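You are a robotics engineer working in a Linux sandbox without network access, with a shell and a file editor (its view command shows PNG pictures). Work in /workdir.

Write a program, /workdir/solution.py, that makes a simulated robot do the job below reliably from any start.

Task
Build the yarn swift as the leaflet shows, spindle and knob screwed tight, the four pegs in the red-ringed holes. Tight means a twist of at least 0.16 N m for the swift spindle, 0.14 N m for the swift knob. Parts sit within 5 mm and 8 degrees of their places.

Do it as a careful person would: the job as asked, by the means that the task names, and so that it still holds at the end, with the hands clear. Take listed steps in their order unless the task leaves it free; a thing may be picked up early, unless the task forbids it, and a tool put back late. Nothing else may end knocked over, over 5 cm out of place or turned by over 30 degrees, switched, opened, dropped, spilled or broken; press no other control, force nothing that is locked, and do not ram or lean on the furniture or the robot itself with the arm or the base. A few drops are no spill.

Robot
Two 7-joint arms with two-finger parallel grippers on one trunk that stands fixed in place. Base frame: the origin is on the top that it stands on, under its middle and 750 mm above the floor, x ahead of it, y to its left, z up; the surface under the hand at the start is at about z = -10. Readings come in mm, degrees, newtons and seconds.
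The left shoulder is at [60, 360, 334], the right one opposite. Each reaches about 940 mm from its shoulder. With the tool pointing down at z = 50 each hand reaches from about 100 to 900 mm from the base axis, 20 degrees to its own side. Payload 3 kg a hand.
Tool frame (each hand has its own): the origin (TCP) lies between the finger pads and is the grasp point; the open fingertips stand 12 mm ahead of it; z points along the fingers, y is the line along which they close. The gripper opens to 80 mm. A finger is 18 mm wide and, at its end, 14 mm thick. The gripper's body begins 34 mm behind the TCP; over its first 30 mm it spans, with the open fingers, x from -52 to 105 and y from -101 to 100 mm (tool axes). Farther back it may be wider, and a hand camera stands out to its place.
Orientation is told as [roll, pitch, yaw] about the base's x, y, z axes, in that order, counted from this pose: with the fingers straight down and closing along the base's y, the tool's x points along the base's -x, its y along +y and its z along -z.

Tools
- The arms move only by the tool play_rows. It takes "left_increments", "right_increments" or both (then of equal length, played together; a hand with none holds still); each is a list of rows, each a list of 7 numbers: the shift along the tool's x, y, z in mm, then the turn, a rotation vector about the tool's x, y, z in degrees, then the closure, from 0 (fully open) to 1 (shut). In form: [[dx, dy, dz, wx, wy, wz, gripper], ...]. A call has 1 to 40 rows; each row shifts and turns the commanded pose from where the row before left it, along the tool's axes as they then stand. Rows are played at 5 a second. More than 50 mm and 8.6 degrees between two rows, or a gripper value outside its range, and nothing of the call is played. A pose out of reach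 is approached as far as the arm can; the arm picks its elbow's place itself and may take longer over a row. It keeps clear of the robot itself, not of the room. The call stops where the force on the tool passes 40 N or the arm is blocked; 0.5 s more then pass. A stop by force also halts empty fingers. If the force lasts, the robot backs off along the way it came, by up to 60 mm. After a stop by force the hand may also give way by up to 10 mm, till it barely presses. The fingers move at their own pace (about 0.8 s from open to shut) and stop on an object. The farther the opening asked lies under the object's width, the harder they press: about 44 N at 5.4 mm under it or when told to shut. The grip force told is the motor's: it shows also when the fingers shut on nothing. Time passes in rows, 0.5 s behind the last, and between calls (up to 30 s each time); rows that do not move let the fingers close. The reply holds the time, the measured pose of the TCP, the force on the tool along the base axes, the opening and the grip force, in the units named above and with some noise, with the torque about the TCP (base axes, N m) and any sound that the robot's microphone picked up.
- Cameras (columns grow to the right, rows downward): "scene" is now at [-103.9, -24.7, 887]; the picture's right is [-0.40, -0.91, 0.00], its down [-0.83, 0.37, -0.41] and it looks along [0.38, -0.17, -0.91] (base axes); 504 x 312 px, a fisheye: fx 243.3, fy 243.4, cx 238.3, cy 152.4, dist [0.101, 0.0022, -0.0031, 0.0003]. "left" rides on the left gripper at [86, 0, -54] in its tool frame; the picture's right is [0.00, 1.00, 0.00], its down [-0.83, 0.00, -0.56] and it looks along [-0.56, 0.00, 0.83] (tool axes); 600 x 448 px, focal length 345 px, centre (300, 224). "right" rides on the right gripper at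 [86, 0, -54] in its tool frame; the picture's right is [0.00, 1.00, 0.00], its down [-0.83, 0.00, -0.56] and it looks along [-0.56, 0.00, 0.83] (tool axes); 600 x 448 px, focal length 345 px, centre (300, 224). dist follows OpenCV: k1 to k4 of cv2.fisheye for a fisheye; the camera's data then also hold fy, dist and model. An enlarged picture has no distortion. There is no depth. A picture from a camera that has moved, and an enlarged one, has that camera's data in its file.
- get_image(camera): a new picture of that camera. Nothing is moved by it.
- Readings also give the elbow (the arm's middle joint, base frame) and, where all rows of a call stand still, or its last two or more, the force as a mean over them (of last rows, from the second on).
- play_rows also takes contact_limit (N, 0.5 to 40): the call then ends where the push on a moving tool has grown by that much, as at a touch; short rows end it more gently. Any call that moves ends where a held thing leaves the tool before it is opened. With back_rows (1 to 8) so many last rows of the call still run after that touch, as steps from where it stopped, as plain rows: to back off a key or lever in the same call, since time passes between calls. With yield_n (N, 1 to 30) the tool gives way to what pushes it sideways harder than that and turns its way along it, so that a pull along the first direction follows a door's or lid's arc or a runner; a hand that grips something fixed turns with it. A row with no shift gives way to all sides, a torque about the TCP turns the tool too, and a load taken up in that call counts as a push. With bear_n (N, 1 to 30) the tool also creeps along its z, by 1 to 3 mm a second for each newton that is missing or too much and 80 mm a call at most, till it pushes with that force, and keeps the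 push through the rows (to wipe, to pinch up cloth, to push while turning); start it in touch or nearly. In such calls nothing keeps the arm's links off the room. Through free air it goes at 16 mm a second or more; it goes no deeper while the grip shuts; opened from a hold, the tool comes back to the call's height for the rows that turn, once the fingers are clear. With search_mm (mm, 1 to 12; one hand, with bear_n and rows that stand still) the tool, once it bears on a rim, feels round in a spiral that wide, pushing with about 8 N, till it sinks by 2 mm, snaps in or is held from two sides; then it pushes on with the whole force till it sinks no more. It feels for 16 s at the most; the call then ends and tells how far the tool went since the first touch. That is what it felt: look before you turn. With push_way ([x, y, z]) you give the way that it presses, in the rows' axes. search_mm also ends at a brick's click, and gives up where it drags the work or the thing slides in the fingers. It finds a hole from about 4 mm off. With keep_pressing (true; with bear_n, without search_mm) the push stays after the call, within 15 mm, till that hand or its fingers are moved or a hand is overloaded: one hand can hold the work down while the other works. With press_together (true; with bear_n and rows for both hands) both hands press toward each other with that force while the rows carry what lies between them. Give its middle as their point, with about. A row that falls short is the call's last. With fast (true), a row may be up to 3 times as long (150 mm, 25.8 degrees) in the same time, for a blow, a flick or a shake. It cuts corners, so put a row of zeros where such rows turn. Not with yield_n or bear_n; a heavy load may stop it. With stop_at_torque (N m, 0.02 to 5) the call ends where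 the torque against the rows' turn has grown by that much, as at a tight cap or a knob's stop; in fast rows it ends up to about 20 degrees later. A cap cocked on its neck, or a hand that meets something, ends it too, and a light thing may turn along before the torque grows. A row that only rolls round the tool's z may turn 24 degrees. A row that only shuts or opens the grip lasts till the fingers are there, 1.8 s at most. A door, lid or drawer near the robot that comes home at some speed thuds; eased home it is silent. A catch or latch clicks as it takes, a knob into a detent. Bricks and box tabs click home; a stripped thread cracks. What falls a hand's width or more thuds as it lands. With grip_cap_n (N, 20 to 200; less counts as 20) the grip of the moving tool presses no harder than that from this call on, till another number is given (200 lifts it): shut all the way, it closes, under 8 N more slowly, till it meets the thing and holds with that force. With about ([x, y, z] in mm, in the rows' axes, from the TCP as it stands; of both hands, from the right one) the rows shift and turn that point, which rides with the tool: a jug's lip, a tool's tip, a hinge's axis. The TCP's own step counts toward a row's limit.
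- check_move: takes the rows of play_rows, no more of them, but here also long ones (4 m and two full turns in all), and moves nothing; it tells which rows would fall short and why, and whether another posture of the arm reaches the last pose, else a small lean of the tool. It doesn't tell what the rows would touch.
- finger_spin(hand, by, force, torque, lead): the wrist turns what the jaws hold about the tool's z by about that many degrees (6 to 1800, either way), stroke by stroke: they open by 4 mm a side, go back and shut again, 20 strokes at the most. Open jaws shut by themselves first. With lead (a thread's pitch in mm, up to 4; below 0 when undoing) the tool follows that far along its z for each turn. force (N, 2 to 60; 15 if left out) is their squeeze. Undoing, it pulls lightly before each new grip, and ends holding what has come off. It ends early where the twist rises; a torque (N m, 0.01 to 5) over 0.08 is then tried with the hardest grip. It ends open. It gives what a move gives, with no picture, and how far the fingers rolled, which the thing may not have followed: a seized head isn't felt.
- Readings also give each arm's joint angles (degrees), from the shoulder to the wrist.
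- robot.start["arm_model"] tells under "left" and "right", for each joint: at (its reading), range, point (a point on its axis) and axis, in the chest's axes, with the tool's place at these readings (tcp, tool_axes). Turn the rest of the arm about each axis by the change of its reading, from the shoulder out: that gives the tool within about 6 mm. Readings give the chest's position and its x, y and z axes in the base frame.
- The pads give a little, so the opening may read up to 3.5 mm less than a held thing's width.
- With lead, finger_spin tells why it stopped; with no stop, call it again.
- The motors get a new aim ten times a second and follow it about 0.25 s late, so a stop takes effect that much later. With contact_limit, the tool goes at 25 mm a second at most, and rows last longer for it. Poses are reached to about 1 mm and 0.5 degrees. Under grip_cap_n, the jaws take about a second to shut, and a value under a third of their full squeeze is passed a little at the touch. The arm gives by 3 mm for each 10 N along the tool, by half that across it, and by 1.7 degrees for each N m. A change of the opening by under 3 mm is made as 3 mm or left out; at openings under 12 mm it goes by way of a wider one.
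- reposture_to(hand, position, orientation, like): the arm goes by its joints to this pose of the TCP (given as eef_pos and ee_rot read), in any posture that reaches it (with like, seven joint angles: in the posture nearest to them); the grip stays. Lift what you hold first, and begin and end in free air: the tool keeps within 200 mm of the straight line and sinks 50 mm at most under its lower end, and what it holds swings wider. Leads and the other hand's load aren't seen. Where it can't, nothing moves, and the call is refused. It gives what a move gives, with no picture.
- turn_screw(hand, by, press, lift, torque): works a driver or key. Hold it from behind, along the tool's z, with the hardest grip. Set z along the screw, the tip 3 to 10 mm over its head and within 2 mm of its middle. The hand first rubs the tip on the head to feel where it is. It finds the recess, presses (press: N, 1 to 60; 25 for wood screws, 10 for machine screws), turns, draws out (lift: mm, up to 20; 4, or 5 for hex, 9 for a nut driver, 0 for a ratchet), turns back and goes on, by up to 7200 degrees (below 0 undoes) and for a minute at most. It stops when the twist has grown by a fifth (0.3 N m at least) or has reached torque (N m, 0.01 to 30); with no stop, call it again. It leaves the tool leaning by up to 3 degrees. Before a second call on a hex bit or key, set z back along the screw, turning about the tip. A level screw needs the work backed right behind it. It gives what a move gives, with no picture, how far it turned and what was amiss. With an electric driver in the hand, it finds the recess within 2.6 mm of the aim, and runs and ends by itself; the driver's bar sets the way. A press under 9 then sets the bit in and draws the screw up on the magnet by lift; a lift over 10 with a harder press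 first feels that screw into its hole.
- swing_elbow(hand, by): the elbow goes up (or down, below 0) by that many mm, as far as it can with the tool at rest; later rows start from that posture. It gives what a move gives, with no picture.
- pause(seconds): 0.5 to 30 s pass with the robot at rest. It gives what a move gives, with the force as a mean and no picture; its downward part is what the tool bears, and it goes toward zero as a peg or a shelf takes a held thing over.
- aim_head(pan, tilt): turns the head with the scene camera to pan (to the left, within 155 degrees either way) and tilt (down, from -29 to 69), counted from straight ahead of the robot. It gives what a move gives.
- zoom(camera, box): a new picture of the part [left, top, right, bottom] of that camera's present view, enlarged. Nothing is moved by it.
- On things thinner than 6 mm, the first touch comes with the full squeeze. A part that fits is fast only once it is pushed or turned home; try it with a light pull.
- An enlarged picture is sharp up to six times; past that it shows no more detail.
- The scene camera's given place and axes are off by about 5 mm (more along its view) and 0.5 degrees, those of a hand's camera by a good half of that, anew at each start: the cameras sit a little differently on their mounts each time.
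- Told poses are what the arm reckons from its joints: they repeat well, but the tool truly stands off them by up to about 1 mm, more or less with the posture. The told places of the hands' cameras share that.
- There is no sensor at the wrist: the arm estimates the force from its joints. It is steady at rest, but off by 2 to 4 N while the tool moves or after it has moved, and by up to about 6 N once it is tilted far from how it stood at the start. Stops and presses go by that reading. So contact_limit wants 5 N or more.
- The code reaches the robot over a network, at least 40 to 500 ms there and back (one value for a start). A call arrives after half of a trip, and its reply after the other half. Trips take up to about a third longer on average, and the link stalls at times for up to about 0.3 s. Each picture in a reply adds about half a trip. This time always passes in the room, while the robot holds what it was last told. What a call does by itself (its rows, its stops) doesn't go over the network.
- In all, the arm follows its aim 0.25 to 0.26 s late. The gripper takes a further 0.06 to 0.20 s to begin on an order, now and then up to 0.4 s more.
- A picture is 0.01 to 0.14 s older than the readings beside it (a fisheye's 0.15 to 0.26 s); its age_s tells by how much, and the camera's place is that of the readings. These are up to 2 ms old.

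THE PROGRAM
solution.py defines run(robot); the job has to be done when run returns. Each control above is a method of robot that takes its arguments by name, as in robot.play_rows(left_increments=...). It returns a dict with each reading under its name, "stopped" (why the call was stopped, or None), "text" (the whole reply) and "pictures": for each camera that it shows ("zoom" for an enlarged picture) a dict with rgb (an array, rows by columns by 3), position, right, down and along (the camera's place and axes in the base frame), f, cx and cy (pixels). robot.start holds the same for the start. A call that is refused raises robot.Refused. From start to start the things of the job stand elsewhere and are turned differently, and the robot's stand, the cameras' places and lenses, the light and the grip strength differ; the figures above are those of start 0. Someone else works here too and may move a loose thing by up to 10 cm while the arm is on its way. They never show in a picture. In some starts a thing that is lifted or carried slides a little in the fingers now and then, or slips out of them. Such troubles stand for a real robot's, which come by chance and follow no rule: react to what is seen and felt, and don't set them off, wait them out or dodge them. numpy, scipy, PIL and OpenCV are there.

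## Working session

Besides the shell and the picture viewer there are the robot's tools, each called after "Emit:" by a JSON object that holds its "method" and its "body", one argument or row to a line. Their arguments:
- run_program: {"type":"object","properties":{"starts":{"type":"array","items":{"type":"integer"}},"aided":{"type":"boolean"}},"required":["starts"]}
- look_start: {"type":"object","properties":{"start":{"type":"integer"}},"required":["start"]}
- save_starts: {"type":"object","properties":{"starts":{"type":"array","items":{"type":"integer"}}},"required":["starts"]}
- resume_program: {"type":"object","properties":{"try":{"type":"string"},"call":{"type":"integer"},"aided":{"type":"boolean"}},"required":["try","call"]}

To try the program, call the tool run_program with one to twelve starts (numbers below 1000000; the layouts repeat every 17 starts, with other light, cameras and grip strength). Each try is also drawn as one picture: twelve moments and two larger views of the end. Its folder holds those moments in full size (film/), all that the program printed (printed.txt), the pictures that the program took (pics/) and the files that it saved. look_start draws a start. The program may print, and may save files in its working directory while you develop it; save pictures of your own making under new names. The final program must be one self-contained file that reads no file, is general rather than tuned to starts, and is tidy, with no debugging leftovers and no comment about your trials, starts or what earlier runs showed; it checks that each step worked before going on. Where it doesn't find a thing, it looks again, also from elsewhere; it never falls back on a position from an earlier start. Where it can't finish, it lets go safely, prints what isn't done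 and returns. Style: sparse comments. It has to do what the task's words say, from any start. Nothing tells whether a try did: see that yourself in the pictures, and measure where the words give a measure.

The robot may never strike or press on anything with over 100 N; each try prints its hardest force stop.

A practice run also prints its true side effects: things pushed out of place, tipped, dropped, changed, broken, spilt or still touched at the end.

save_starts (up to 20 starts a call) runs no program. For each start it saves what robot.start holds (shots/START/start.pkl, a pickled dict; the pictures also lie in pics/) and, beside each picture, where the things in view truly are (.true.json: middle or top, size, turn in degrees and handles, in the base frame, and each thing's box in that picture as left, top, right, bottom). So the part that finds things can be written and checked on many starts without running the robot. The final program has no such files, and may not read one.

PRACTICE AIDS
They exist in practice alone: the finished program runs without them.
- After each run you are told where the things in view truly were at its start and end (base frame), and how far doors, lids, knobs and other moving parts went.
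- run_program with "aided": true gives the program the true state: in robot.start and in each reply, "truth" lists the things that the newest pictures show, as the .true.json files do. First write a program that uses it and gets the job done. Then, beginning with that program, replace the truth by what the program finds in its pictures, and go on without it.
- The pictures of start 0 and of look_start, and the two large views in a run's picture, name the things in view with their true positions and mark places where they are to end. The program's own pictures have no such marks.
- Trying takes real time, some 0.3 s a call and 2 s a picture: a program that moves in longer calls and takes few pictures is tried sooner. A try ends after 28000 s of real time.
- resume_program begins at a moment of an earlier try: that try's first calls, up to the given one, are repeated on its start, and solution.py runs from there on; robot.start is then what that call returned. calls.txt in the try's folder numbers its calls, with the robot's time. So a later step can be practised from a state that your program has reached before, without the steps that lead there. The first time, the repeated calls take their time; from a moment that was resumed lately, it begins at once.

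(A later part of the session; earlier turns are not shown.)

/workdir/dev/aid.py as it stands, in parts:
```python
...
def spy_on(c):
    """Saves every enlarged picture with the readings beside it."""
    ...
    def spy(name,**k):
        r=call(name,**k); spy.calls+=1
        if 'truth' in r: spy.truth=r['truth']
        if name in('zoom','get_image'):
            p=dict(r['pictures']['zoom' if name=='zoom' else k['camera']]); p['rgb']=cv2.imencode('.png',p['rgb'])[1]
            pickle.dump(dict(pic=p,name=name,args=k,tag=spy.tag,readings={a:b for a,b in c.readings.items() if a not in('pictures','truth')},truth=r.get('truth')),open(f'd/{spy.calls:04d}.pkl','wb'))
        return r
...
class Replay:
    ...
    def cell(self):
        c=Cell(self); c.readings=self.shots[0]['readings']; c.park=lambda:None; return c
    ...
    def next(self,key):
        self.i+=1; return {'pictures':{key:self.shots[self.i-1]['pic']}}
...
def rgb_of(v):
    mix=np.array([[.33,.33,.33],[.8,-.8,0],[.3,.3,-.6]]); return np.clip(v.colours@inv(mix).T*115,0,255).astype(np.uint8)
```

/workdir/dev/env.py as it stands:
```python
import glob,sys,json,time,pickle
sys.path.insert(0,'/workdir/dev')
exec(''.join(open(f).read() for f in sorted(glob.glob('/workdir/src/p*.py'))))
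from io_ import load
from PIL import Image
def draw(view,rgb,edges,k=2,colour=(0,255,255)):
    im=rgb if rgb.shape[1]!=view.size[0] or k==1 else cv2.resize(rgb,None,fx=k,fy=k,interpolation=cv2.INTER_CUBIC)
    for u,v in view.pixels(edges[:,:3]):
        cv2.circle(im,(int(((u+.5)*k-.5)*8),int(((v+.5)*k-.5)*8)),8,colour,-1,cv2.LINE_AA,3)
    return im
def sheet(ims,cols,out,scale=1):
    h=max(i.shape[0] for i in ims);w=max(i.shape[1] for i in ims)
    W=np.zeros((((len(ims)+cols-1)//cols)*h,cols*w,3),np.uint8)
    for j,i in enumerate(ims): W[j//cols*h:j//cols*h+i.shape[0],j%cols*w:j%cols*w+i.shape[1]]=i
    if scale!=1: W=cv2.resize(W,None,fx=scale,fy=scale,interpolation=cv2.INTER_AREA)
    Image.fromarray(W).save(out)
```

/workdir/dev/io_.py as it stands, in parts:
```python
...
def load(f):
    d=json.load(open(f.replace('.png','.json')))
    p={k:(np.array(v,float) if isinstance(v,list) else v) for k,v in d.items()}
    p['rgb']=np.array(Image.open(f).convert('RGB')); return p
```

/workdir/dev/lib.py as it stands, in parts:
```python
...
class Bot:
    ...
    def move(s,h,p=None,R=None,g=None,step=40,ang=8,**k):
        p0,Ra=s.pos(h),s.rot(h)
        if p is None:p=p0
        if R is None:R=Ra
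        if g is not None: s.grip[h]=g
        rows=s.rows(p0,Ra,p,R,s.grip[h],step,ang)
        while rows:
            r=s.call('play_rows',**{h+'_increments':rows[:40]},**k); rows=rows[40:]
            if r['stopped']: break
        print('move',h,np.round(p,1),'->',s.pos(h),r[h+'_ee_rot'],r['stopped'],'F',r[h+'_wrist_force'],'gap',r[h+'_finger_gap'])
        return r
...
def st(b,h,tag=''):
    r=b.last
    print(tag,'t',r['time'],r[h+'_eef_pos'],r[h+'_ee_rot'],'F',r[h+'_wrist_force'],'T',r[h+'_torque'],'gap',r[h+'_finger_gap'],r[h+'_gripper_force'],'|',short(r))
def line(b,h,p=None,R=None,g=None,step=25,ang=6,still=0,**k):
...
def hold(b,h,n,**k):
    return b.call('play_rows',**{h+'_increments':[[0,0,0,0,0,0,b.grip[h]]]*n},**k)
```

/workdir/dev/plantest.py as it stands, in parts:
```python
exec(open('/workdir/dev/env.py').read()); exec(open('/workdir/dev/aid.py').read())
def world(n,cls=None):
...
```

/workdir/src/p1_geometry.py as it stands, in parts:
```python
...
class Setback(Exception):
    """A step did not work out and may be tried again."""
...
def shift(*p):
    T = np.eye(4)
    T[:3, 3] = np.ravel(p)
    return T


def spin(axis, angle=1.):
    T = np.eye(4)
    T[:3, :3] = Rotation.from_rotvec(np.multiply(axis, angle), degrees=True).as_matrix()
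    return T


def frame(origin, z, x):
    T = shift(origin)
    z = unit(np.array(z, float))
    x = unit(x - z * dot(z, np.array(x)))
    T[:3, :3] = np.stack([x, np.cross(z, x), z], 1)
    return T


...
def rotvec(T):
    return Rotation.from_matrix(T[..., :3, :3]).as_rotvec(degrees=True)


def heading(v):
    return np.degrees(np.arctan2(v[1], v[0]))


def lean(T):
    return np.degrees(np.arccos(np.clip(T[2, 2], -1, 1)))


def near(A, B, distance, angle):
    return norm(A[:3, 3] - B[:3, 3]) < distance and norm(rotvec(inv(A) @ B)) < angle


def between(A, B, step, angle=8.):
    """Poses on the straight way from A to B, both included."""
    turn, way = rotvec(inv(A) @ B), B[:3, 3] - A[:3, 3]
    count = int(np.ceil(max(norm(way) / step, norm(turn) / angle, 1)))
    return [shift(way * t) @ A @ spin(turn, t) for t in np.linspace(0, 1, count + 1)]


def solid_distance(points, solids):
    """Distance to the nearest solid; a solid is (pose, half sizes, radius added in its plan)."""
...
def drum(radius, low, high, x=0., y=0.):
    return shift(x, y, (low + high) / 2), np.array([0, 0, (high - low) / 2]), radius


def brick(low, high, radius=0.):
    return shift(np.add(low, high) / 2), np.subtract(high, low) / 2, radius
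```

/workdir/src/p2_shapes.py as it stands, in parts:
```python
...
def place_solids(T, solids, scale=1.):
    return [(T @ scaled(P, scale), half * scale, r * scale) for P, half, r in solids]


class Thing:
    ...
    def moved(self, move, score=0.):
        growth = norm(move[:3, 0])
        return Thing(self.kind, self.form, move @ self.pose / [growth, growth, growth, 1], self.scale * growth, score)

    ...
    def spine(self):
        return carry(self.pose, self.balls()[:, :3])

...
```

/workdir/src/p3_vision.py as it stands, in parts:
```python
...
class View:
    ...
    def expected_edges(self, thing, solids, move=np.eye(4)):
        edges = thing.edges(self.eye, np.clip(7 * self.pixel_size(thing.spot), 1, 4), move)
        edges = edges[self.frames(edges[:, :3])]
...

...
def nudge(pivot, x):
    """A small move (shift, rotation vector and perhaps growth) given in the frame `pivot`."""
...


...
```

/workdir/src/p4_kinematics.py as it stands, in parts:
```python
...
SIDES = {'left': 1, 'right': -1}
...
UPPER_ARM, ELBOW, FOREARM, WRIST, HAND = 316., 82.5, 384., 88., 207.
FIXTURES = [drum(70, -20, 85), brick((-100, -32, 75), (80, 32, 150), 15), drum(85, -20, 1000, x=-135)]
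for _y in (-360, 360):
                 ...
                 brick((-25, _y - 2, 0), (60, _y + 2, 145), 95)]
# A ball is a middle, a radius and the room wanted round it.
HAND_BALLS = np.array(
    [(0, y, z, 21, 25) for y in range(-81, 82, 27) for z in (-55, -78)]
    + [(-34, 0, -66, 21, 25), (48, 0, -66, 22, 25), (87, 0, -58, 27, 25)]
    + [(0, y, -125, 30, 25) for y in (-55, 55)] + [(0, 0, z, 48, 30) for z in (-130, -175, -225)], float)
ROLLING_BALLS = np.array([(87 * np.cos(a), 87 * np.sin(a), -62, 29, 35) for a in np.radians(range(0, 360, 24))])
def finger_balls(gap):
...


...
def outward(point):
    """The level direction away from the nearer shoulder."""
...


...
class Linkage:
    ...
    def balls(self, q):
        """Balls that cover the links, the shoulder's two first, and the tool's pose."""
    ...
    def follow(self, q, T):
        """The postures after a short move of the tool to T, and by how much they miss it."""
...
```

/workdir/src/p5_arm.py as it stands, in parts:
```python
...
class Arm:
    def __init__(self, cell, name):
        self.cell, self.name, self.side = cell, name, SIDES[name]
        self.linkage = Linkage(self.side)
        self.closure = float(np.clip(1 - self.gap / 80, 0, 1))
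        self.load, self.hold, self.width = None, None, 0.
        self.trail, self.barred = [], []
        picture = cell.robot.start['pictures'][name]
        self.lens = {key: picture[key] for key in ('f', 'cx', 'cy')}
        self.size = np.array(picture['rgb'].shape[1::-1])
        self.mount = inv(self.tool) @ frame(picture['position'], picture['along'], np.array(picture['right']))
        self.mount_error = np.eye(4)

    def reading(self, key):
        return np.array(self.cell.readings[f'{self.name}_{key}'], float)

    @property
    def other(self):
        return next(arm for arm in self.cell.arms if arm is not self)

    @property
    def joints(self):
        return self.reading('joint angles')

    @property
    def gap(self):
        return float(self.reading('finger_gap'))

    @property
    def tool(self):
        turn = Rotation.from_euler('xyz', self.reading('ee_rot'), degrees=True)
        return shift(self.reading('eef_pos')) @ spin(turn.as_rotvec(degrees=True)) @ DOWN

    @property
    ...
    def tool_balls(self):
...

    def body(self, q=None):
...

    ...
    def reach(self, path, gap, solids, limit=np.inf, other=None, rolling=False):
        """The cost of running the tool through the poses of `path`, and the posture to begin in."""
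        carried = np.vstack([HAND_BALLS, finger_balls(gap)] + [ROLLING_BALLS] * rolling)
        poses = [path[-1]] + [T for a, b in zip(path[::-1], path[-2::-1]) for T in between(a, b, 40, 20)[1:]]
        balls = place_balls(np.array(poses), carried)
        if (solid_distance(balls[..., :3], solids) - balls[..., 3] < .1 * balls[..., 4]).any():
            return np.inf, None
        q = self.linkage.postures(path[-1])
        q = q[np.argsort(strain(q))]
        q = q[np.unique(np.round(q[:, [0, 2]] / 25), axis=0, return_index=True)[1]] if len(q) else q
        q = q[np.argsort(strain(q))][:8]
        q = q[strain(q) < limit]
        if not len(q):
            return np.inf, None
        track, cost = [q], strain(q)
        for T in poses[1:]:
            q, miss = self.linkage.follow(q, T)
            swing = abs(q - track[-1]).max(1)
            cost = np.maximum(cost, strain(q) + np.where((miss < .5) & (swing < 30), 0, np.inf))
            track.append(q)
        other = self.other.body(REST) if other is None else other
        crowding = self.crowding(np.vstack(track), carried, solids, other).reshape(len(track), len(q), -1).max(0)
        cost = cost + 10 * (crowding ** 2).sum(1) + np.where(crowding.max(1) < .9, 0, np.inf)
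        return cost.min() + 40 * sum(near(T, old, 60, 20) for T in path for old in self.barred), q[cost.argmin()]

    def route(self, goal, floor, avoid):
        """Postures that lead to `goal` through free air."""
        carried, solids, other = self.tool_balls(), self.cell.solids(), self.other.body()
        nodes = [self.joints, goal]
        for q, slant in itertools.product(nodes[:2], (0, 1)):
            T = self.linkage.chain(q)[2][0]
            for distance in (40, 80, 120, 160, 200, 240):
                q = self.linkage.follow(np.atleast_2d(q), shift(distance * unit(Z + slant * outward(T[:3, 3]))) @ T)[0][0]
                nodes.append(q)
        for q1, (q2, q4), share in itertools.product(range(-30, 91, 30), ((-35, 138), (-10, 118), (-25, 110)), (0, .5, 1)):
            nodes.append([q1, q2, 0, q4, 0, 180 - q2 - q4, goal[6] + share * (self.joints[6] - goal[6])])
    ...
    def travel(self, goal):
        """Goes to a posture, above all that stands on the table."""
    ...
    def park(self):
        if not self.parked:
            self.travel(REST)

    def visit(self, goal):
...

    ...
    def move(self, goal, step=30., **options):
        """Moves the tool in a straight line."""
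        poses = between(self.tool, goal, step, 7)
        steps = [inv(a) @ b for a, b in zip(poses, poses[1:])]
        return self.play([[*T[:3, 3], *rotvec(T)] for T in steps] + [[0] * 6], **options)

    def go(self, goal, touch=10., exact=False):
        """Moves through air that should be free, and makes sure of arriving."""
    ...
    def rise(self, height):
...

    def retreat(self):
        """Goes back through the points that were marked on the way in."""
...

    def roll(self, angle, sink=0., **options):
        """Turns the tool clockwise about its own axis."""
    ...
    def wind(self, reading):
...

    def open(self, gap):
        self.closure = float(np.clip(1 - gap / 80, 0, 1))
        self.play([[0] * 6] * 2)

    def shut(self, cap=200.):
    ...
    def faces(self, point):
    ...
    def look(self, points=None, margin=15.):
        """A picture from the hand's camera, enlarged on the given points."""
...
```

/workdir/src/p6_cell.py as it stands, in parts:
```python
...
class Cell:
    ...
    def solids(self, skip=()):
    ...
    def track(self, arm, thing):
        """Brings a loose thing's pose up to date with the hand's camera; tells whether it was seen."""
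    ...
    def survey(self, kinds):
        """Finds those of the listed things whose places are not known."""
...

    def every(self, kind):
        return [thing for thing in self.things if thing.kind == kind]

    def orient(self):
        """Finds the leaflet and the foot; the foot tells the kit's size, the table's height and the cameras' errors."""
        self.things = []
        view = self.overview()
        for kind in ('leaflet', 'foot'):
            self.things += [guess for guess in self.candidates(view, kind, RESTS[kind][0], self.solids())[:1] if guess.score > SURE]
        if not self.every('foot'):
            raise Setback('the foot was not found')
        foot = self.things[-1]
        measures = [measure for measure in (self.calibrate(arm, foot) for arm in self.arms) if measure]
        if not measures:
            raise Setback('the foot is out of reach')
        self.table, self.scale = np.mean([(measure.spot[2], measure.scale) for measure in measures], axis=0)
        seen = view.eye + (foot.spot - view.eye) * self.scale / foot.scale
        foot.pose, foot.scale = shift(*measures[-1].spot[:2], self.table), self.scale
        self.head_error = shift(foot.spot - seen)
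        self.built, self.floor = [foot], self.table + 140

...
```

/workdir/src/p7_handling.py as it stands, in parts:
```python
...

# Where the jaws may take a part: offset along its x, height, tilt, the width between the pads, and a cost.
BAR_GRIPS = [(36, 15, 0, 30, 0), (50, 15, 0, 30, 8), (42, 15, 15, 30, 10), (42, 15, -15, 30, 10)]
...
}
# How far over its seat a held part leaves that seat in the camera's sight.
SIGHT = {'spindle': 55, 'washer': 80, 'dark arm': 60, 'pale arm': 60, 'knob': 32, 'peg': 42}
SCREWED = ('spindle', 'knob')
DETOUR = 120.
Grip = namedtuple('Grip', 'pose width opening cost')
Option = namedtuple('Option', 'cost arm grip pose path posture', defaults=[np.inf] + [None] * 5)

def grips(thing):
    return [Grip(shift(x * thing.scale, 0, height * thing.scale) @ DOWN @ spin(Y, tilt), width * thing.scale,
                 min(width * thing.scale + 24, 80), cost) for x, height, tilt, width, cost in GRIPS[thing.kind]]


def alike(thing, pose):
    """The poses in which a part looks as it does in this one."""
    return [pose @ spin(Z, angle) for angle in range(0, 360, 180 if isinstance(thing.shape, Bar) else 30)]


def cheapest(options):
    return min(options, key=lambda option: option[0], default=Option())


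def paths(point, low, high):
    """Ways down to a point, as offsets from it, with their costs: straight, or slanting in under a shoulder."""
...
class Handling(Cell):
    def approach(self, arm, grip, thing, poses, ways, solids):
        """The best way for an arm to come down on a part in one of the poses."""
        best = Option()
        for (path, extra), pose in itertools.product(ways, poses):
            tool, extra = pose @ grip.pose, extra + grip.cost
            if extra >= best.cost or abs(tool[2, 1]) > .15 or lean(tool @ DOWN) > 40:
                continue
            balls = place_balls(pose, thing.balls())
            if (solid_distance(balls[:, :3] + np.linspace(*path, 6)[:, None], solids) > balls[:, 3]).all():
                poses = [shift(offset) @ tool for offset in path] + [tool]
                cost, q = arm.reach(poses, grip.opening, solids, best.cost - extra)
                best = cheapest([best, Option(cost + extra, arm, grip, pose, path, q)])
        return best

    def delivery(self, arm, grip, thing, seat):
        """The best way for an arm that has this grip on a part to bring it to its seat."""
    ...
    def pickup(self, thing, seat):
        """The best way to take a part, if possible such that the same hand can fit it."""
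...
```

View /tmp/o.png

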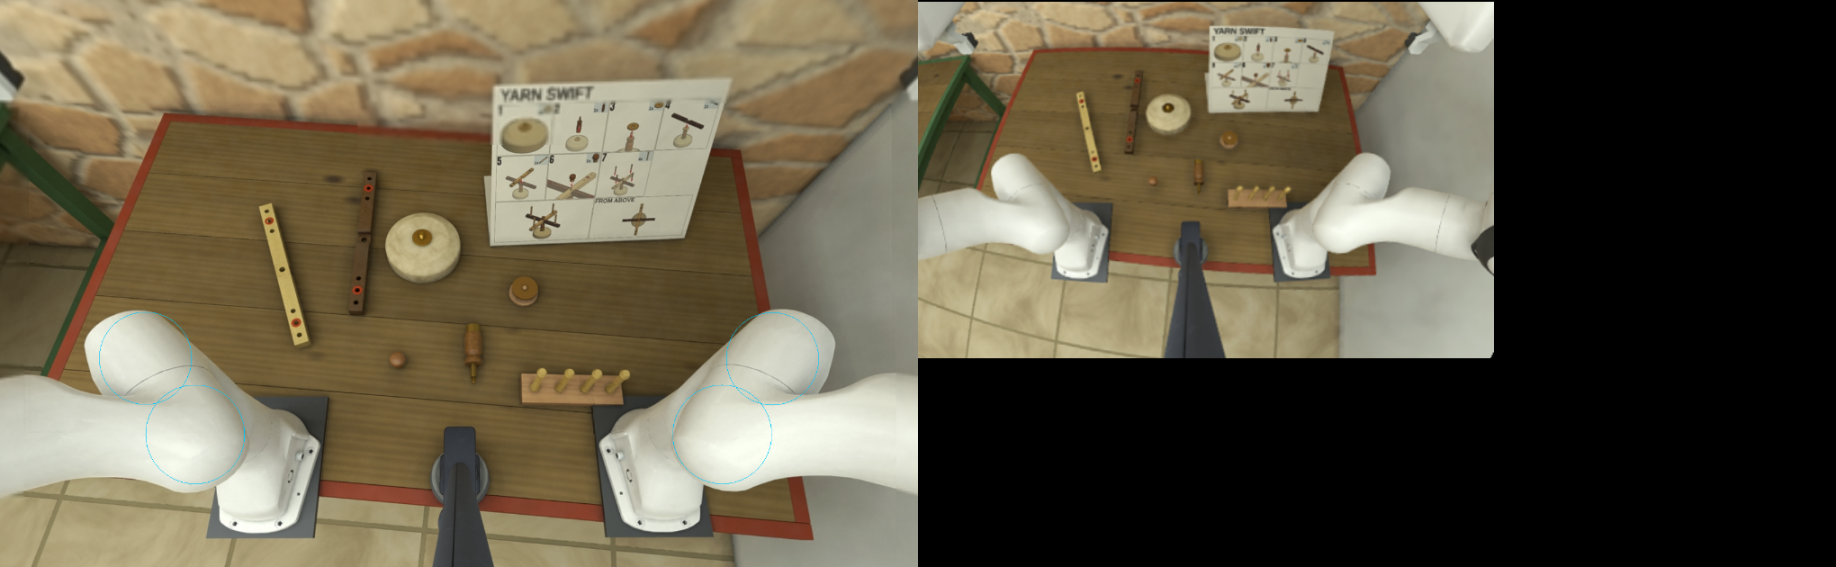

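```bash
cd /workdir && python3 - <<'E'
p='/workdir/src/p4_kinematics.py'; s=open(p).read()
a=s.index("FIXTURES = ["); b=s.index("# A ball is")
s=s[:a]+'''FIXTURES = [drum(55, -20, 75), brick((-30, -32, 75), (80, 32, 135)), drum(70, 800, 1000, x=-135),
            (spin(Y, -12.5) @ shift(0, 0, 460), np.array([0, 0, 460]), 38)]
for _y in (-360, 360):
    FIXTURES += [brick((-100, _y - 95, -20), (150, _y + 95, 5)), drum(64, 0, 390, 60, _y),
                 brick((-25, _y - 5, 0), (60, _y + 5, 130), 70)]
KEEP_OUT = [brick((-25, y, 0), (60, y, 160), 102) for y in (-360, 360)]
'''+s[b:]
open(p,'w').write(s)
p='/workdir/src/p5_arm.py'; s=open(p).read()
s=s.replace("carried = np.vstack([HAND_BALLS, finger_balls(gap)] + [ROLLING_BALLS] * rolling)","carried, solids = np.vstack([HAND_BALLS, finger_balls(gap)] + [ROLLING_BALLS] * rolling), solids + KEEP_OUT")
s=s.replace("self.tool_balls(), self.cell.solids(), self.other.body()","self.tool_balls(), self.cell.solids() + KEEP_OUT, self.other.body()")
open(p,'w').write(s)
p='/workdir/src/p7_handling.py'; s=open(p).read()
a=s.index("# Where the jaws"); b=s.index("# How far over")
s=s[:a]+'''# Where the jaws may take a part: offset along its x, height, width between the pads, tilts of the hand.
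GRIPS = {
    'spindle': [(0, 101, 12, (0,)), (0, 42, 36, (-90, -75, -105, -120)), (0, 30, 36, (90, 105))],
    'washer': [(0, 9, 56, (0, 12, -12))],
    'dark arm': [(36, 15, 30, (0,)), (46, 15, 30, (0, 15, -15, -30))],
    'pale arm': [(36, 15, 30, (0,)), (46, 15, 30, (0, 15, -15, -30))],
    'knob': [(0, 26, 32, (0, 15, -15, 30))],
    'peg': [(0, 89, 13, (0, 15, -15, 30, -30, 45, -45))],
}
'''+s[b:]
a=s.index("def grips("); b=s.index("def alike")
s=s[:a]+'''def grips(thing):
    s = thing.scale
    return [Grip(shift(x * s, 0, height * s) @ DOWN @ spin(Y, tilt), width * s, min(width * s + 22, 80),
                 4 * rank + .5 * abs((tilt + 45) % 90 - 45))
            for rank, (x, height, width, tilts) in enumerate(GRIPS[thing.kind]) for tilt in tilts]


'''+s[b:]
s=s.replace("lean(tool @ DOWN) > 40","lean(tool @ DOWN) > 50")
open(p,'w').write(s)
E
(python3 dev/plantest.py 0 1 2 3 4 5 6 7 8 > /tmp/a.txt 2>&1 & python3 dev/plantest.py 9 10 11 12 13 14 15 16 > /tmp/b.txt 2>&1; wait); cat /tmp/a.txt /tmp/b.txt
```

```text
0 [281.  -1.] L147/1 R5 | R3 L2 R6 L27/2 L7 L7 L26/2 | R3 L2 R6 L3 L20 L8 L25/2 | R4 L2 R6 L3 L9 L21/2 L26/2 11s
1 [408. 264.] L129/1 L2 | L16 L33 R12 L17 L2 R26/1 L3 | L16 L33 NONE L13 L23/1 L20/2 L3 | L15 L33 R5 L12 R24/1 L3 L7 10s
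2 [361.  22.] L150/5 L4 | R4 L1 L38/2 L13 L14 L37/2 L66/4 | R4 L1 L42/2 L20 L17 L38/2 L66/4 | R4 L1 L38/2 L13 L16 L37/2 L65/4 7s
3 [357. 127.] R130/1 R3 | R5 L3 L6 L27/2 L9 L20/2 L4 | R4 L4 L6 L24 L25/1 L4 L8 | R4 L3 L8 L24 L29/1 L4 L6 10s
4 [198. 162.] L140/5 R3 | L37/2 L30/2 NONE L39/2 R42/4 R23/1 L3 | L64/2 L241 L184/2 NONE R88/4 L19 L3 | L46/2 L28/2 NONE R5 R42/4 L3 L3 12s
5 [386. 263.] L130/1 R3 | L40 L2 R23/2 L8 L8 R25/2 L3 | L41 L1 NONE L7 R22/2 L23/1 L3 | L41 L2 R13 L8 R11 L3 L4 7s
6 [ 259. -221.] R133/5 R42/1 | L3 L11 R125 R30/1 R27/1 R53/5 R36/3 | R241 L11 R125 R29/1 R27/1 R256/1 R18/1 | L3 L13 R125 R29/1 R36/3 R58/5 R9 13s
7 [171.  53.] L134/5 R3 | L4 L2 R5 L55/4 L53/3 L8 L26/2 | R3 L2 R5 L44 L57/3 L5 L26/2 | L2 L2 R5 L21/1 L26/2 L4 L25/2 10s
8 [325.  18.] L130/1 R2 | R3 L1 L9 L5 L3 L14 L28/2 | L2 L2 L13 L2 L12 L14 L28/2 | R3 L2 L9 L2 L8 L17 L28/2 9s
9 [505.  81.] L128/1 R2 | L10 L1 R5 L3 L3 L17 L44/4 | L10 L1 R5 L3 L2 L17 L45/4 | L10 L1 R5 L3 L3 L17 L43/4 8s
10 [225. 212.] L131/1 R3 | L45/2 R11 R8 R20 R25/2 R41/2 L3 | L122 L270/2 R27/2 R8 R67/6 L37/1 L3 | L122 L249 R7 R9 R56/4 L19 L3 15s
11 [168. 168.] L135/5 R3 | R3 L39/2 R72/3 R63/6 R58/4 R31 L3 | R4 L251 R71/3 L60/2 R252 R23/1 L3 | R3 L39/2 R73/3 R6 R67/6 L6 L3 14s
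12 [311.  92.] L129/1 R2 | R30/1 L2 R31/2 L12 L20/1 L16 L7 | R30/1 L2 R5 L4 R28/1 L3 L14 | R30/1 L1 L9 L60/6 L35/1 L3 L21 9s
13 [387. 166.] R128/1 L2 | L4 L2 L4 L2 L3 L19/2 L3 | L3 L1 L4 L3 L19/2 L4 L9 | L3 L3 L6 L2 R20/1 L3 L4 9s
14 [408. -63.] R128/1 L3 | L4 R4 L36/2 L11 L22/2 L26/2 L29/2 | L3 R3 L19 L11 L22/2 L26/2 L29/2 | L4 R3 L19 L18 L26/2 L26/2 L29/2 11s
15 [357. 243.] L135/5 R3 | L10 L20 NONE L8 L9 R26/1 L3 | L11 L17 NONE L8 R18 L20/2 L3 | L16 L16 R42/2 L7 R19 L3 L3 9s
16 [351. 133.] R129/1 L3 | L4 L2 R39/2 L5 L9 L18/1 L4 | L4 L2 L17 L2 L22/1 L3 L12 | L5 L26 NONE L2 R25/1 L3 L13 10s
```

```bash
cd /workdir && cat >> src/p7_handling.py <<'E'

    def close_on(self, arm, thing, grip):
        arm.shut(GRIP_CAP)
        if not -4 < arm.gap - grip.width < 2.5:
            arm.open(grip.opening)
            raise Setback(f'the jaws missed the {thing.kind}')
        arm.load, arm.hold, arm.grip = thing, inv(grip.pose), grip

    def release(self, arm):
        arm.load.pose, arm.load = arm.tool @ arm.hold, None
        arm.open(arm.grip.opening)

    def take(self, thing, option):
        _, arm, grip, thing.pose, path, posture = option

        def grasp():
            tool = thing.pose @ grip.pose
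            return shift(0, 0, max(self.table + 12.6 + 9 * abs(tool[2, 0]) - tool[2, 3], 0)) @ tool

        arm.open(grip.opening)
        arm.visit(posture)
        for offset in path:
            arm.go(shift(offset) @ grasp())
            if arm.faces(thing.middle) and not self.track(arm, thing):
                self.forget(thing)
                raise Setback(f'the {thing.kind} is gone')
            if not near(thing.pose, option.pose, 10, 8):
                raise Setback(f'the {thing.kind} has moved')
            arm.trail.append(grasp()[:3, 3] + offset)
        arm.go(shift(path[-1]) @ grasp(), exact=True)
        arm.go(grasp(), 8, exact=True)
        self.close_on(arm, thing, grip)
        arm.hold = inv(grasp()) @ thing.pose
        self.leave_stand(thing)
        arm.retreat()

    def inspect(self, arm):
        """Sees how the part now sits between the fingers."""
        thing, tool = arm.load, arm.tool
        if not arm.gripping:
            raise Setback(f'the {thing.kind} slipped out')
        thing.pose = tool @ arm.hold
        view = arm.look(thing.spine, 32)

        def refit(x, z, turn):
            start = nudge(tool, [x, 0, z, 0, turn, 0])
            move, score = fit(view, [thing.moved(start)], [2, .3, 2, .5, 2, .5], 2.5, start @ tool)
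            return move @ start, score

        move, score = refit(0, 0, 0)
        if score < .6:
            slides = itertools.product((0, -4, 4), (0, -4, 4, 8), (0, -5, 5, -10, 10))
            move, score = max((refit(*slide) for slide in slides), key=lambda option: option[1])
        if score < .3:
            raise Setback(f'the {thing.kind} is not seen in the hand')
        thing.pose, thing.score = move @ thing.pose, score
        arm.hold = inv(tool) @ thing.pose

    def hand_over(self, giver):
        """Passes a part that was taken lying to the other hand, which takes it by its top."""
        thing, taker, grip = giver.load, giver.other, grips(giver.load)[0]
        solids, back, best = self.solids(), shift(0, 0, -80), (np.inf, None, None)
        for spot, turn in itertools.product([(380, 0, 330), (330, 0, 420), (420, 80, 420)], (0, 180)):
            tool = shift(spot) @ spin(X, -45 * giver.side) @ spin(Z, 90 + turn) @ DOWN
            cost, q = giver.reach([tool @ back, tool], giver.grip.opening, solids)
            if cost < best[0]:
                q = giver.linkage.follow(q[None], tool)[0][0]
                for pose in alike(thing, tool @ giver.hold):
                    more, posture = taker.reach([pose @ grip.pose @ back, pose @ grip.pose], grip.opening, solids, other=giver.body(q))
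                    best = cheapest([best, (cost + more, q, posture)])
        if best[0] == np.inf:
            raise Setback(f'no room to pass the {thing.kind} on')
        giver.visit(best[1])
        taker.open(grip.opening)
        taker.travel(best[2])
        thing.pose = giver.tool @ giver.hold
        for distance, reach in ((45, 12), (0, 3)):
            if not giver.gripping:
                raise Setback(f'the {thing.kind} slipped out')
            view = taker.look(thing.spine, 32)
            move, score = fit(view, [thing], [reach, 2, reach, 1, reach / 2, 1], reach, giver.tool)
            if score < .3:
                raise Setback(f'the {thing.kind} is not seen in the other hand')
            thing.pose = move @ thing.pose
            taker.trail.append(taker.tool[:3, 3])
            taker.go(thing.pose @ facing(thing.pose, taker.tool @ inv(grip.pose)) @ grip.pose @ shift(0, 0, -distance), 12, exact=True)
        self.close_on(taker, thing, grip)
        self.release(giver)
        giver.move(giver.tool @ back)
        taker.trail = []
        giver.park()

    def set_down(self, arm, seat):
        """Stands the held part on the table, where it can be taken anew with a grip that suits its seat."""
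        thing, solids = arm.load, self.solids()
        grip, foot = arm.grip._replace(pose=inv(arm.hold)), self.built[0]
        spots = np.mgrid[200:521:40, -400:401:40, :1].reshape(3, -1).T + self.table * Z
        room = np.minimum(solid_distance(spots[:, None] + thing.balls()[:, :3], solids).min(1), norm(spots - foot.spot, axis=1) - 200)
        options = []
        for spot in spots[np.argsort(.1 * norm(spots - foot.spot, axis=1) - np.minimum(room, 90))[:12]]:
            option = self.approach(arm, grip, thing, alike(thing, shift(spot)), paths(spot, 40, 170), solids)
            if option.arm:
                after = self.pickup(Thing(thing.kind, thing.kind, option.pose, thing.scale), seat).cost
                options.append(option._replace(cost=option.cost + min(after, 500)))
        option = cheapest(options)
        if not option.arm:
            raise Setback(f'no room to set the {thing.kind} down')
        arm.visit(option.posture)
        for offset in option.path:
            arm.go(shift(offset) @ option.pose @ grip.pose)
            arm.trail.append(arm.tool[:3, 3])
        arm.move(shift(0, 0, -.5) @ option.pose @ grip.pose, 2, contact_limit=6)
        self.release(arm)
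        thing.pose = option.pose
        arm.retreat()
E
cat > src/p8_job.py <<'E'


# ---------------------------------------------------------------- the job

ORDER = ['spindle', 'washer', 'dark arm', 'pale arm', 'knob'] + ['peg'] * 4
# Over the table: where a part's underside ends up, and where it begins to enter.
HEIGHTS = {'spindle': (56, 70), 'washer': (141.3, 181), 'dark arm': (145.3, 181), 'pale arm': (145.3, 181),
           'knob': (169.3, 181), 'peg': (151.3, 167.3)}
# The thread's pitch, the height at which it takes, and the twist that is asked for.
THREADS = {'spindle': (1.5, 66, .16), 'knob': (1.25, 177, .14)}


class Job(Handling):
    def __init__(self, robot):
        super().__init__(robot)
        self.cross, self.holes = 0., [0, 90, 180, 270]

    def part(self, kind):
        return next(thing for thing in self.built if thing.kind == kind)

    def loose(self, kind):
        return [thing for thing in self.every(kind) if thing not in self.built]

    def seat(self, kind, hole=None):
        """Where a part belongs, as the swift now stands."""
        middle = shift(self.built[0].at(0, 0, HEIGHTS[kind][0]))
        if kind == 'peg':
            return middle @ spin(Z, self.cross + (self.holes[0] if hole is None else hole)) @ shift(140 * self.scale, 0, 0)
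        return middle @ spin(Z, self.cross + 90 * (kind == 'pale arm'))

    def choose_cross(self):
        """Settles the angle of the arms that leaves the most room for all that follows."""
        real, options = self.things, []
        for self.cross in range(0, 180, 15):
            self.things, cost = list(real), 0
            parts = [self.loose(kind)[0] for kind in ORDER[2:5]]
            parts += sorted(self.loose('peg'), key=lambda peg: -solid_distance(peg.spot, KEEP_OUT))
            for thing, hole in zip(parts, [0, 0, 0] + self.holes):
                seat = self.seat(thing.kind, hole)
                cost += min(self.pickup(thing, seat).cost, 60 if thing.kind == 'knob' else 400)
                self.things.remove(thing)
                placed = Thing(thing.kind, thing.kind, seat, thing.scale)
                if isinstance(thing.shape, Bar):
                    cost += np.maximum(60 - solid_distance(placed.spine[[0, -1]], self.solids(parts)), 0).sum()
                self.things.append(placed)
            options.append((cost, self.cross))
        self.things, self.cross = real, cheapest(options)[1]

    def watch(self, arm, kind, point):
        """Brings the swift's place and the angle of its arms up to date, looking where a part is to go."""
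        names = {'spindle': ['foot'], 'washer': ['spindle'], 'dark arm': ['spindle'],
                 'pale arm': ['spindle', 'dark arm']}.get(kind, ['spindle', 'dark arm', 'pale arm'])
        marks = [self.part(name) for name in names]
        solids = self.solids(marks) + (arm.load.solids() if arm.load else [])
        view = arm.look(point, {'spindle': 70, 'pale arm': 55}.get(kind, 40))
        move, score = fit(view, marks, [3, 3, .1, .05, .05, 3], 5, shift(self.built[0].at(0, 0, 145)), solids)
        if score < .3:
            raise Setback('the swift is not where it was')
        self.follow_swift(move)
        return view

    def follow_swift(self, move):
        for thing in self.built:
            thing.pose = move @ thing.pose
        self.cross += heading(move[:3, 0])

    def bring(self, thing):
        """Gets a part into a hand that can fit it; returns the way to its seat."""
        for _ in range(4):
            seat = self.seat(thing.kind)
            arm = next((arm for arm in self.arms if arm.load is thing), None)
            if not arm:
                option = self.pickup(thing, seat)
                if not option.arm:
                    raise Setback(f'the {thing.kind} cannot be reached')
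                self.take(thing, option)
                arm = option.arm
            if not arm.gripping:
                raise Setback(f'the {thing.kind} slipped out')
            option = self.delivery(arm, arm.grip._replace(pose=inv(arm.hold)), thing, seat)
            if option.cost < DETOUR:
                return option
            if lean(arm.hold @ DOWN) > 55:
                self.hand_over(arm)
            else:
                self.set_down(arm, seat)
        raise Setback(f'the {thing.kind} cannot be brought to its place')

    def insert(self, thing, option):
        """Lines the held part up by sight and lowers it till it sits, or till its thread is about to take."""
        arm, kind, s = option.arm, thing.kind, self.scale
        bar = isinstance(thing.shape, Bar)

        def tool_at(offset):
            seat = self.seat(kind)
            return shift(offset) @ seat @ facing(seat, arm.tool @ arm.hold, 180 if bar else 0) @ inv(arm.hold)

        arm.visit(option.posture)
        for offset in option.path[bar:]:
            aside = 75 * arm.tool[:3, 1] * np.sign(dot(arm.tool[:3, 1], outward(option.pose[:3, 3]))) * bar
            arm.go(tool_at(offset + aside))
            self.inspect(arm)
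            self.watch(arm, kind, self.seat(kind)[:3, 3] + 16 * Z)
            arm.trail.append(tool_at(offset)[:3, 3])
        low, entry = np.multiply(HEIGHTS[kind], s)
        if kind in SCREWED:
            arm.go(tool_at((entry - low + 20) * Z))
            arm.turn_about(self.seat(kind)[:3, 3], -max(FIRST_TURN - arm.roll_left, 0))
        arm.go(tool_at((entry - low + 6) * Z), exact=True)
        rest = THREADS[kind][1] * s - low if kind in SCREWED else {'washer': 1.5, 'peg': 1.}.get(kind, .3)
        arm.move(tool_at((rest - 2.5 * (kind in SCREWED)) * Z), 1.5, contact_limit=6)
        proud = arm.tool[2, 3] - tool_at(rest * Z)[2, 3]
        if proud > 2 or not arm.gripping:
            raise Setback(f'the {kind} did not go in')

    def screw(self, arm, thing):
        """Turns a part that stands on its thread down, until the fingers slip on it with more than the twist asked for."""
        kind, s = thing.kind, self.scale
        pitch, start, twist = THREADS[kind]
        axis, rest = self.seat(kind)[:3, 3], (start - HEIGHTS[kind][0]) * s
        arm.turn_about(axis, FIRST_TURN, pitch * FIRST_TURN / 360)
        pressed = arm.tool
        arm.move(shift(0, 0, 3) @ pressed, .6)
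        if arm.tool[2, 3] - pressed[2, 3] > 2.3:
            raise Setback(f'the thread of the {kind} did not take')
        self.release(arm)
        rest -= pitch * FIRST_TURN / 360
        height, width = (125 * s - 33, 36 * s) if kind == 'spindle' else (26 * s, 32 * s)
        for _ in range(16):
            arm.open(width + 12)
            arm.wind(STROKE[arm.side][0])
            arm.go(frame(axis + (max(rest, 0) + height) * Z, -Z, arm.tool[:3, 0]), 8, exact=True)
            arm.shut(GRIP_CAP)
            if rest < -.2 and self.is_tight(arm, twist):
                arm.open(width + 20)
                return
            stroke = arm.roll_left
            arm.roll(stroke, np.clip(rest, 0, pitch * stroke / 360), stop_at_torque=.45)
            rest -= pitch * (stroke - arm.roll_left) / 360
        raise Setback(f'the {kind} did not get tight')

    def is_tight(self, arm, twist):
        """Turns on in small steps, as the torque reading is only good as a mean of many."""
        arm.roll(30, stop_at_torque=.45)
        twists = []
        for _ in range(48):
            arm.roll(4)
            twists.append(arm.reading('torque')[2])
            doubt = .25 / np.sqrt(len(twists))
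            if len(twists) >= 12 and abs(abs(np.mean(twists)) - twist) > doubt:
                break
        return abs(np.mean(twists)) > twist

    def add(self, kind):
        if kind == 'dark arm' and not any(arm.load for arm in self.arms):
            self.choose_cross()
        held = [arm.load for arm in self.arms if arm.load]
        thing = held[0] if held else min(self.loose(kind), key=lambda thing: self.pickup(thing, self.seat(kind)).cost)
        option = self.bring(thing)
        self.insert(thing, option)
        if kind in SCREWED:
            self.screw(option.arm, thing)
        else:
            self.release(option.arm)
        thing.pose = self.seat(kind)
        option.arm.retreat()
        self.built.append(thing)
        if kind == 'peg':
            self.holes.pop(0)

    def recover(self):
        """Lets go of what is no longer held and backs out."""
        for arm in self.arms:
            if arm.load and not arm.gripping:
                self.forget(arm.load)
                arm.load = None
            if not arm.load and arm.closure == 1:
                arm.open(arm.gap + 20)
            arm.retreat()

    def build(self):
        for arm in self.arms:
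            arm.rise(max(340 - arm.tool[2, 3], 0))
        setbacks = 0
        while len(self.built) <= len(ORDER):
            try:
                if not self.built:
                    self.orient()
                self.survey(ORDER)
                self.add(ORDER[len(self.built) - 1])
                setbacks = 0
            except Setback:
                setbacks += 1
                if setbacks > 8:
                    raise
                self.recover()
        self.park()


def run(robot):
    Job(robot).build()
E
python3 - <<'E'
p='/workdir/src/p7_handling.py'; s=open(p).read()
s=s.replace("DETOUR = 120.\n","DETOUR, GRIP_CAP = 120., 38.\n")
s=s.replace('''def cheapest(''','''def facing(pose, model, step=0):
    """The turn about its own z, in whole steps if any are given, that makes a pose face as the model does."""
    angle = heading((inv(pose) @ model)[:3, 0])
    return spin(Z, step * round(angle / step) if step else angle)


def cheapest(''')
open(p,'w').write(s)
p='/workdir/src/p8_job.py'; s=open(p).read()
s=s.replace("\n\nclass Job","FIRST_TURN = 240.\n\n\nclass Job",1).replace("}\nFIRST","}\nFIRST")
open(p,'w').write(s)
p='/workdir/src/p5_arm.py'; s=open(p).read()
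s=s.replace("self.load, self.hold, self.width = None, None, 0.","self.load, self.hold, self.grip = None, None, None")
s=s.replace('''    def open(self, gap):''','''    @property
    def roll_left(self):
        return self.side * (self.joints[6] - STROKE[self.side][1])

    def turn_about(self, point, angle, sink=0.):
        """Turns the tool clockwise about the upright line through a point."""
        self.trace([shift(point - t * sink * Z) @ spin(Z, -t * angle) @ shift(-point) @ self.tool
                    for t in np.linspace(0, 1, 2 + int(abs(angle) / 8))])

    def open(self, gap):''')
s=s.replace('''        poses = between(self.tool, goal, step, 7)
        steps =''','''        return self.trace(between(self.tool, goal, step, 7), **options)

    def trace(self, poses, **options):
        steps =''')
open(p,'w').write(s)
p='/workdir/src/p4_kinematics.py'; s=open(p).read()
s=s.replace("REST = ","STROKE = {1: (100., -190.), -1: (-190., 100.)}\nREST = ",1)
open(p,'w').write(s)
p='/workdir/src/p6_cell.py'; s=open(p).read()
s=s.replace('''    def every(self''','''    def leave_stand(self, thing):
        self.furniture = self.furniture + place_solids(thing.pose, STANDS.get(thing.form, []), thing.scale)
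        thing.form = thing.kind

    def forget(self, thing):
        self.leave_stand(thing)
        self.things.remove(thing)

    def every(self''')
open(p,'w').write(s)
E
cat > dev/trial.py <<'E'
"""Practice wrapper: logs what the job does, saves small copies of the fitted pictures."""
exec(open('/workdir/dev/env.py').read()); exec(open('/workdir/dev/aid.py').read())
import os,traceback,builtins
np.set_printoptions(precision=1,suppress=True,linewidth=200)
LOG=[]; J=[None]; STOP=dict(setbacks=99,built=99)
class Halt(Exception): pass
def log(*a):
    with open('log.txt','a') as f: print('%4d'%J[0].spy.calls,*a,file=f)
def wrap(cls,name,before=None,after=None):
    f=getattr(cls,name)
    def g(self,*a,**k):
        m=before(self,*a,**k) if before else None
        r=f(self,*a,**k)
        if after: after(self,m,r,*a,**k)
        return r
    setattr(cls,name,g)
def d6(T): return np.r_[T[:3,3],rotvec(T)]
_init=Setback.__init__
def _sb(self,*a): Exception.__init__(self,*a); log('SETBACK',*a)
Setback.__init__=_sb
wrap(Job,'orient',None,lambda s,m,r:log('orient',round(s.table,1),round(s.scale,3),s.built[0].spot,[np.r_[(a.mount_error@a.mount-a.mount)[:3,3],rotvec(a.mount_error)*10] for a in s.arms]))
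wrap(Job,'calibrate',None,lambda s,m,r,a,f:log(' cal',a.name,r and (r.spot,round(r.scale,3),round(r.score,2))))
wrap(Job,'track',lambda s,a,t:(t.middle,t.score),lambda s,m,r,a,t:log(' track',a.name[0],t.form,r,'%.2f>%.2f'%(m[1],t.score),t.middle,t.middle-m[0]))
wrap(Job,'inspect',lambda s,a:a.hold,lambda s,m,r,a:log(' inspect',a.load.kind,'%.2f'%a.load.score,d6(a.hold@inv(m)),'gap',a.gap))
wrap(Job,'watch',lambda s,a,k,*x,**y:(s.seat(k),s.cross),lambda s,m,r,a,k,*x,**y:log(' watch','%.2f'%FIT[0],(s.seat(k)-m[0])[:3,3],'%.1f'%(s.cross-m[1])))
wrap(Job,'take',lambda s,t,o:log('take',t.kind,o.arm.name,'cost %.0f'%o.cost,'tilt %.0f'%lean(o.pose@o.grip.pose@DOWN),o.path[0],o.posture.round()))
wrap(Job,'insert',lambda s,t,o,*a:log('insert',t.kind,o.arm.name,'cost %.0f'%o.cost,o.path[0],o.posture.round()),lambda s,m,r,t,o,*a:log(' lowered',(o.arm.tool@o.arm.hold-s.seat(t.kind))[:3,3],o.arm.reading('wrist_force')))
wrap(Job,'close_on',None,lambda s,m,r,a,t,g:log(' gap %.1f of %.1f'%(a.gap,g.width),a.reading('gripper_force'),a.reading('wrist_force')))
wrap(Job,'hand_over',lambda s,a:log('hand_over',a.name))
wrap(Job,'set_down',lambda s,a,*x:log('set_down',a.name))
wrap(Job,'choose_cross',None,lambda s,m,r:log('cross',s.cross))
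wrap(Job,'is_tight',lambda s,a,t:len(TORQUE),lambda s,m,r,a,t:log(' tight',r,len(TORQUE)-m,'%.3f'%np.mean([x[a.name] for x in TORQUE[m+1:]]),a.reading('gripper_force'),a.gap))
def _added(s,m,r,k):
    log('ADDED',k,'t=%.0f'%s.readings['time'])
    if len(s.built)>STOP['built']: raise Halt
wrap(Job,'add',None,_added)
def _rec(s):
    STOP['setbacks']-=1
    if STOP['setbacks']<0: raise Halt
wrap(Job,'recover',_rec)
FIT=[0]; TORQUE=[]; _fit=fit
def fit(view,things,spread,reach,pivot=None,solids=()):
    move,score=_fit(view,things,spread,reach,pivot,solids); FIT[0]=score
    if view.size[0]<1000 and score>=getattr(view,'best',0):
        view.best=score; im=rgb_of(view).copy()
        for t in things: im=draw(view,im,view.expected_edges(t,list(solids),move),1,(0,200,255))
        Image.fromarray(im).save('v/%04d.jpg'%J[0].spy.calls,quality=80)
    return move,score
_jinit=Job.__init__
def _ji(self,robot):
    _jinit(self,robot); J[0]=self; os.makedirs('v',exist_ok=True); self.spy=spy=spy_on(self)
    def call(name,**k):
        try: r=spy(name,**k)
        except robot.Refused as e: log('  refused',name,str(e)[:150]); raise
        if r.get('stopped'): log('  stopped',name,r['stopped'][:150])
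        if 'left_torque' in r: TORQUE.append({n:r[n+'_torque'][2] for n in SIDES})
        for line in r['text'].split('\n'):
            if 'sound' in line or 'heard' in line: log('  ',line[:150])
        if name=='zoom':
            pickle.dump(dict(things=[vars(t) for t in self.things],built=[self.things.index(t) for t in self.built],furniture=self.furniture,table=self.table,scale=self.scale,cross=self.cross,holes=self.holes,head_error=self.head_error,
                arms=[dict(mount=a.mount,mount_error=a.mount_error,hold=a.hold,closure=a.closure,trail=a.trail,grip=a.grip and tuple(a.grip),load=self.things.index(a.load) if a.load else None) for a in self.arms]),open('v/%04d.pkl'%spy.calls,'wb'))
        return r
    self.call=call
_run=run
def run(robot):
    try: _run(robot)
    except Halt: pass
    except Exception: log(traceback.format_exc()); raise
    L=open('log.txt').read().split('\n')
    builtins.print('built',len(J[0].built)-1,'setbacks',[l[:4].strip()+l[12:] for l in L if 'SETBACK' in l][:8])
E
python3 - <<'E'
p='/workdir/dev/env.py'; s=open(p).read()
s=s.replace("exec(''.join(open(f).read() for f in sorted(glob.glob('/workdir/src/p*.py'))))","for _f in sorted(glob.glob('/workdir/src/p*.py')): exec(compile(open(_f).read(),_f,'exec'))")
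open(p,'w').write(s)
E
cat > solution.py <<'E'
exec(open('/workdir/dev/trial.py').read())
STOP['setbacks']=1
E
```

```text
(no output)
```

Emit:
{"method": "run_program", "body": {
  "starts": [115],
  "aided": true
}}

```text
start 115: the program crashed; ended at 32 s after 22 calls; force stops 0; side effects: none; picture: runs/024_start115/film.png
truly, at the start (base frame, mm): limestone swift foot middle [387.0, 166.0, 26.0], turned -174.0 degrees; brass washer middle [400.0, 4.0, 17.0], turned -129.0 degrees; dark swift arm middle [443.0, 288.0, 3.0], turned -3.0 degrees; pale swift arm middle [467.0, 454.0, 3.0], turned 24.0 degrees; skein peg middle [338.0, -193.0, 52.0], turned -111.0 degrees; skein peg middle [322.0, -237.0, 52.0], turned -111.0 degrees; skein peg middle [305.0, -280.0, 52.0], turned -111.0 degrees; skein peg middle [289.0, -324.0, 52.0], turned -111.0 degrees; swift spindle middle [239.0, 91.0, 10.0], turned -132.0 degrees; swift knob middle [291.0, -112.0, 10.0], turned -115.0 degrees; leaflet middle [571.0, -220.0, 136.0], turned -90.0 degrees; washer block middle [400.0, 4.0, 8.0], turned -129.0 degrees; peg block middle [314.0, -259.0, 3.0], turned -111.0 degrees
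truly, at the end (base frame, mm): limestone swift foot middle [387.0, 166.0, 26.0], turned -174.0 degrees; brass washer middle [400.0, 4.0, 17.0], turned -129.0 degrees; dark swift arm middle [443.0, 288.0, 3.0], turned -3.0 degrees; pale swift arm middle [467.0, 454.0, 3.0], turned 24.0 degrees; skein peg middle [338.0, -193.0, 52.0], turned -111.0 degrees; skein peg middle [322.0, -237.0, 52.0], turned -111.0 degrees; skein peg middle [305.0, -280.0, 52.0], turned -111.0 degrees; skein peg middle [289.0, -324.0, 52.0], turned -111.0 degrees; swift spindle middle [239.0, 91.0, 10.0], turned -132.0 degrees; swift knob middle [291.0, -112.0, 10.0], turned -115.0 degrees; washer block middle [400.0, 4.0, 8.0], turned -129.0 degrees
Traceback (most recent call last):
  File "<string>", line 66, in run
  File "/workdir/src/p8_job.py", line 202, in run
    Job(robot).build()
    ~~~~~~~~~~~~~~~~^^
  File "/workdir/src/p8_job.py", line 189, in build
    self.orient()
    ~~~~~~~~~~~^^
  File "<string>", line 13, in g
  File "/workdir/src/p6_cell.py", line 169, in orient
    measures = [measure for measure in (self.calibrate(arm, foot) for arm in self.arms) if measure]
                                       ^^^^^^^^^^^^^^^^^^^^^^^^^^^^^^^^^^^^^^^^^^^^^^^^
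  File "/workdir/src/p6_cell.py", line 169, in <genexpr>
    measures = [measure for measure in (self.calibrate(arm, foot) for arm in self.arms) if measure]
                                        ~~~~~~~~~~~~~~^^^^^^^^^^^
  File "<string>", line 13, in g
  File "/workdir/src/p6_cell.py", line 192, in calibrate
    foot, sights = self.refine(arm.look(foot.middle, 130), foot, [], 24), []
                   ~~~~~~~~~~~^^^^^^^^^^^^^^^^^^^^^^^^^^^^^^^^^^^^^^^^^^
  File "/workdir/src/p6_cell.py", line 77, in refine
    return thing.moved(*fit(view, [thing], [reach * 2, reach * 2, .4, tip, tip, 4, growth], reach, pivot, solids))
                        ~~~^^^^^^^^^^^^^^^^^^^^^^^^^^^^^^^^^^^^^^^^^^^^^^^^^^^^^^^^^^^^^^^^^^^^^^^^^^^^^^^^^^^^^^
  File "<string>", line 47, in fit
AttributeError: 'NoneType' object has no attribute 'spy'

During handling of the above exception, another exception occurred:

Traceback (most recent call last):
  File "<string>", line 68, in run
  File "<string>", line 8, in log
AttributeError: 'NoneType' object has no attribute 'spy'
```

```bash
cd /workdir && cat $(ls -d runs/*_start115 | tail -1)/log.txt
```

```text
(no output)
```

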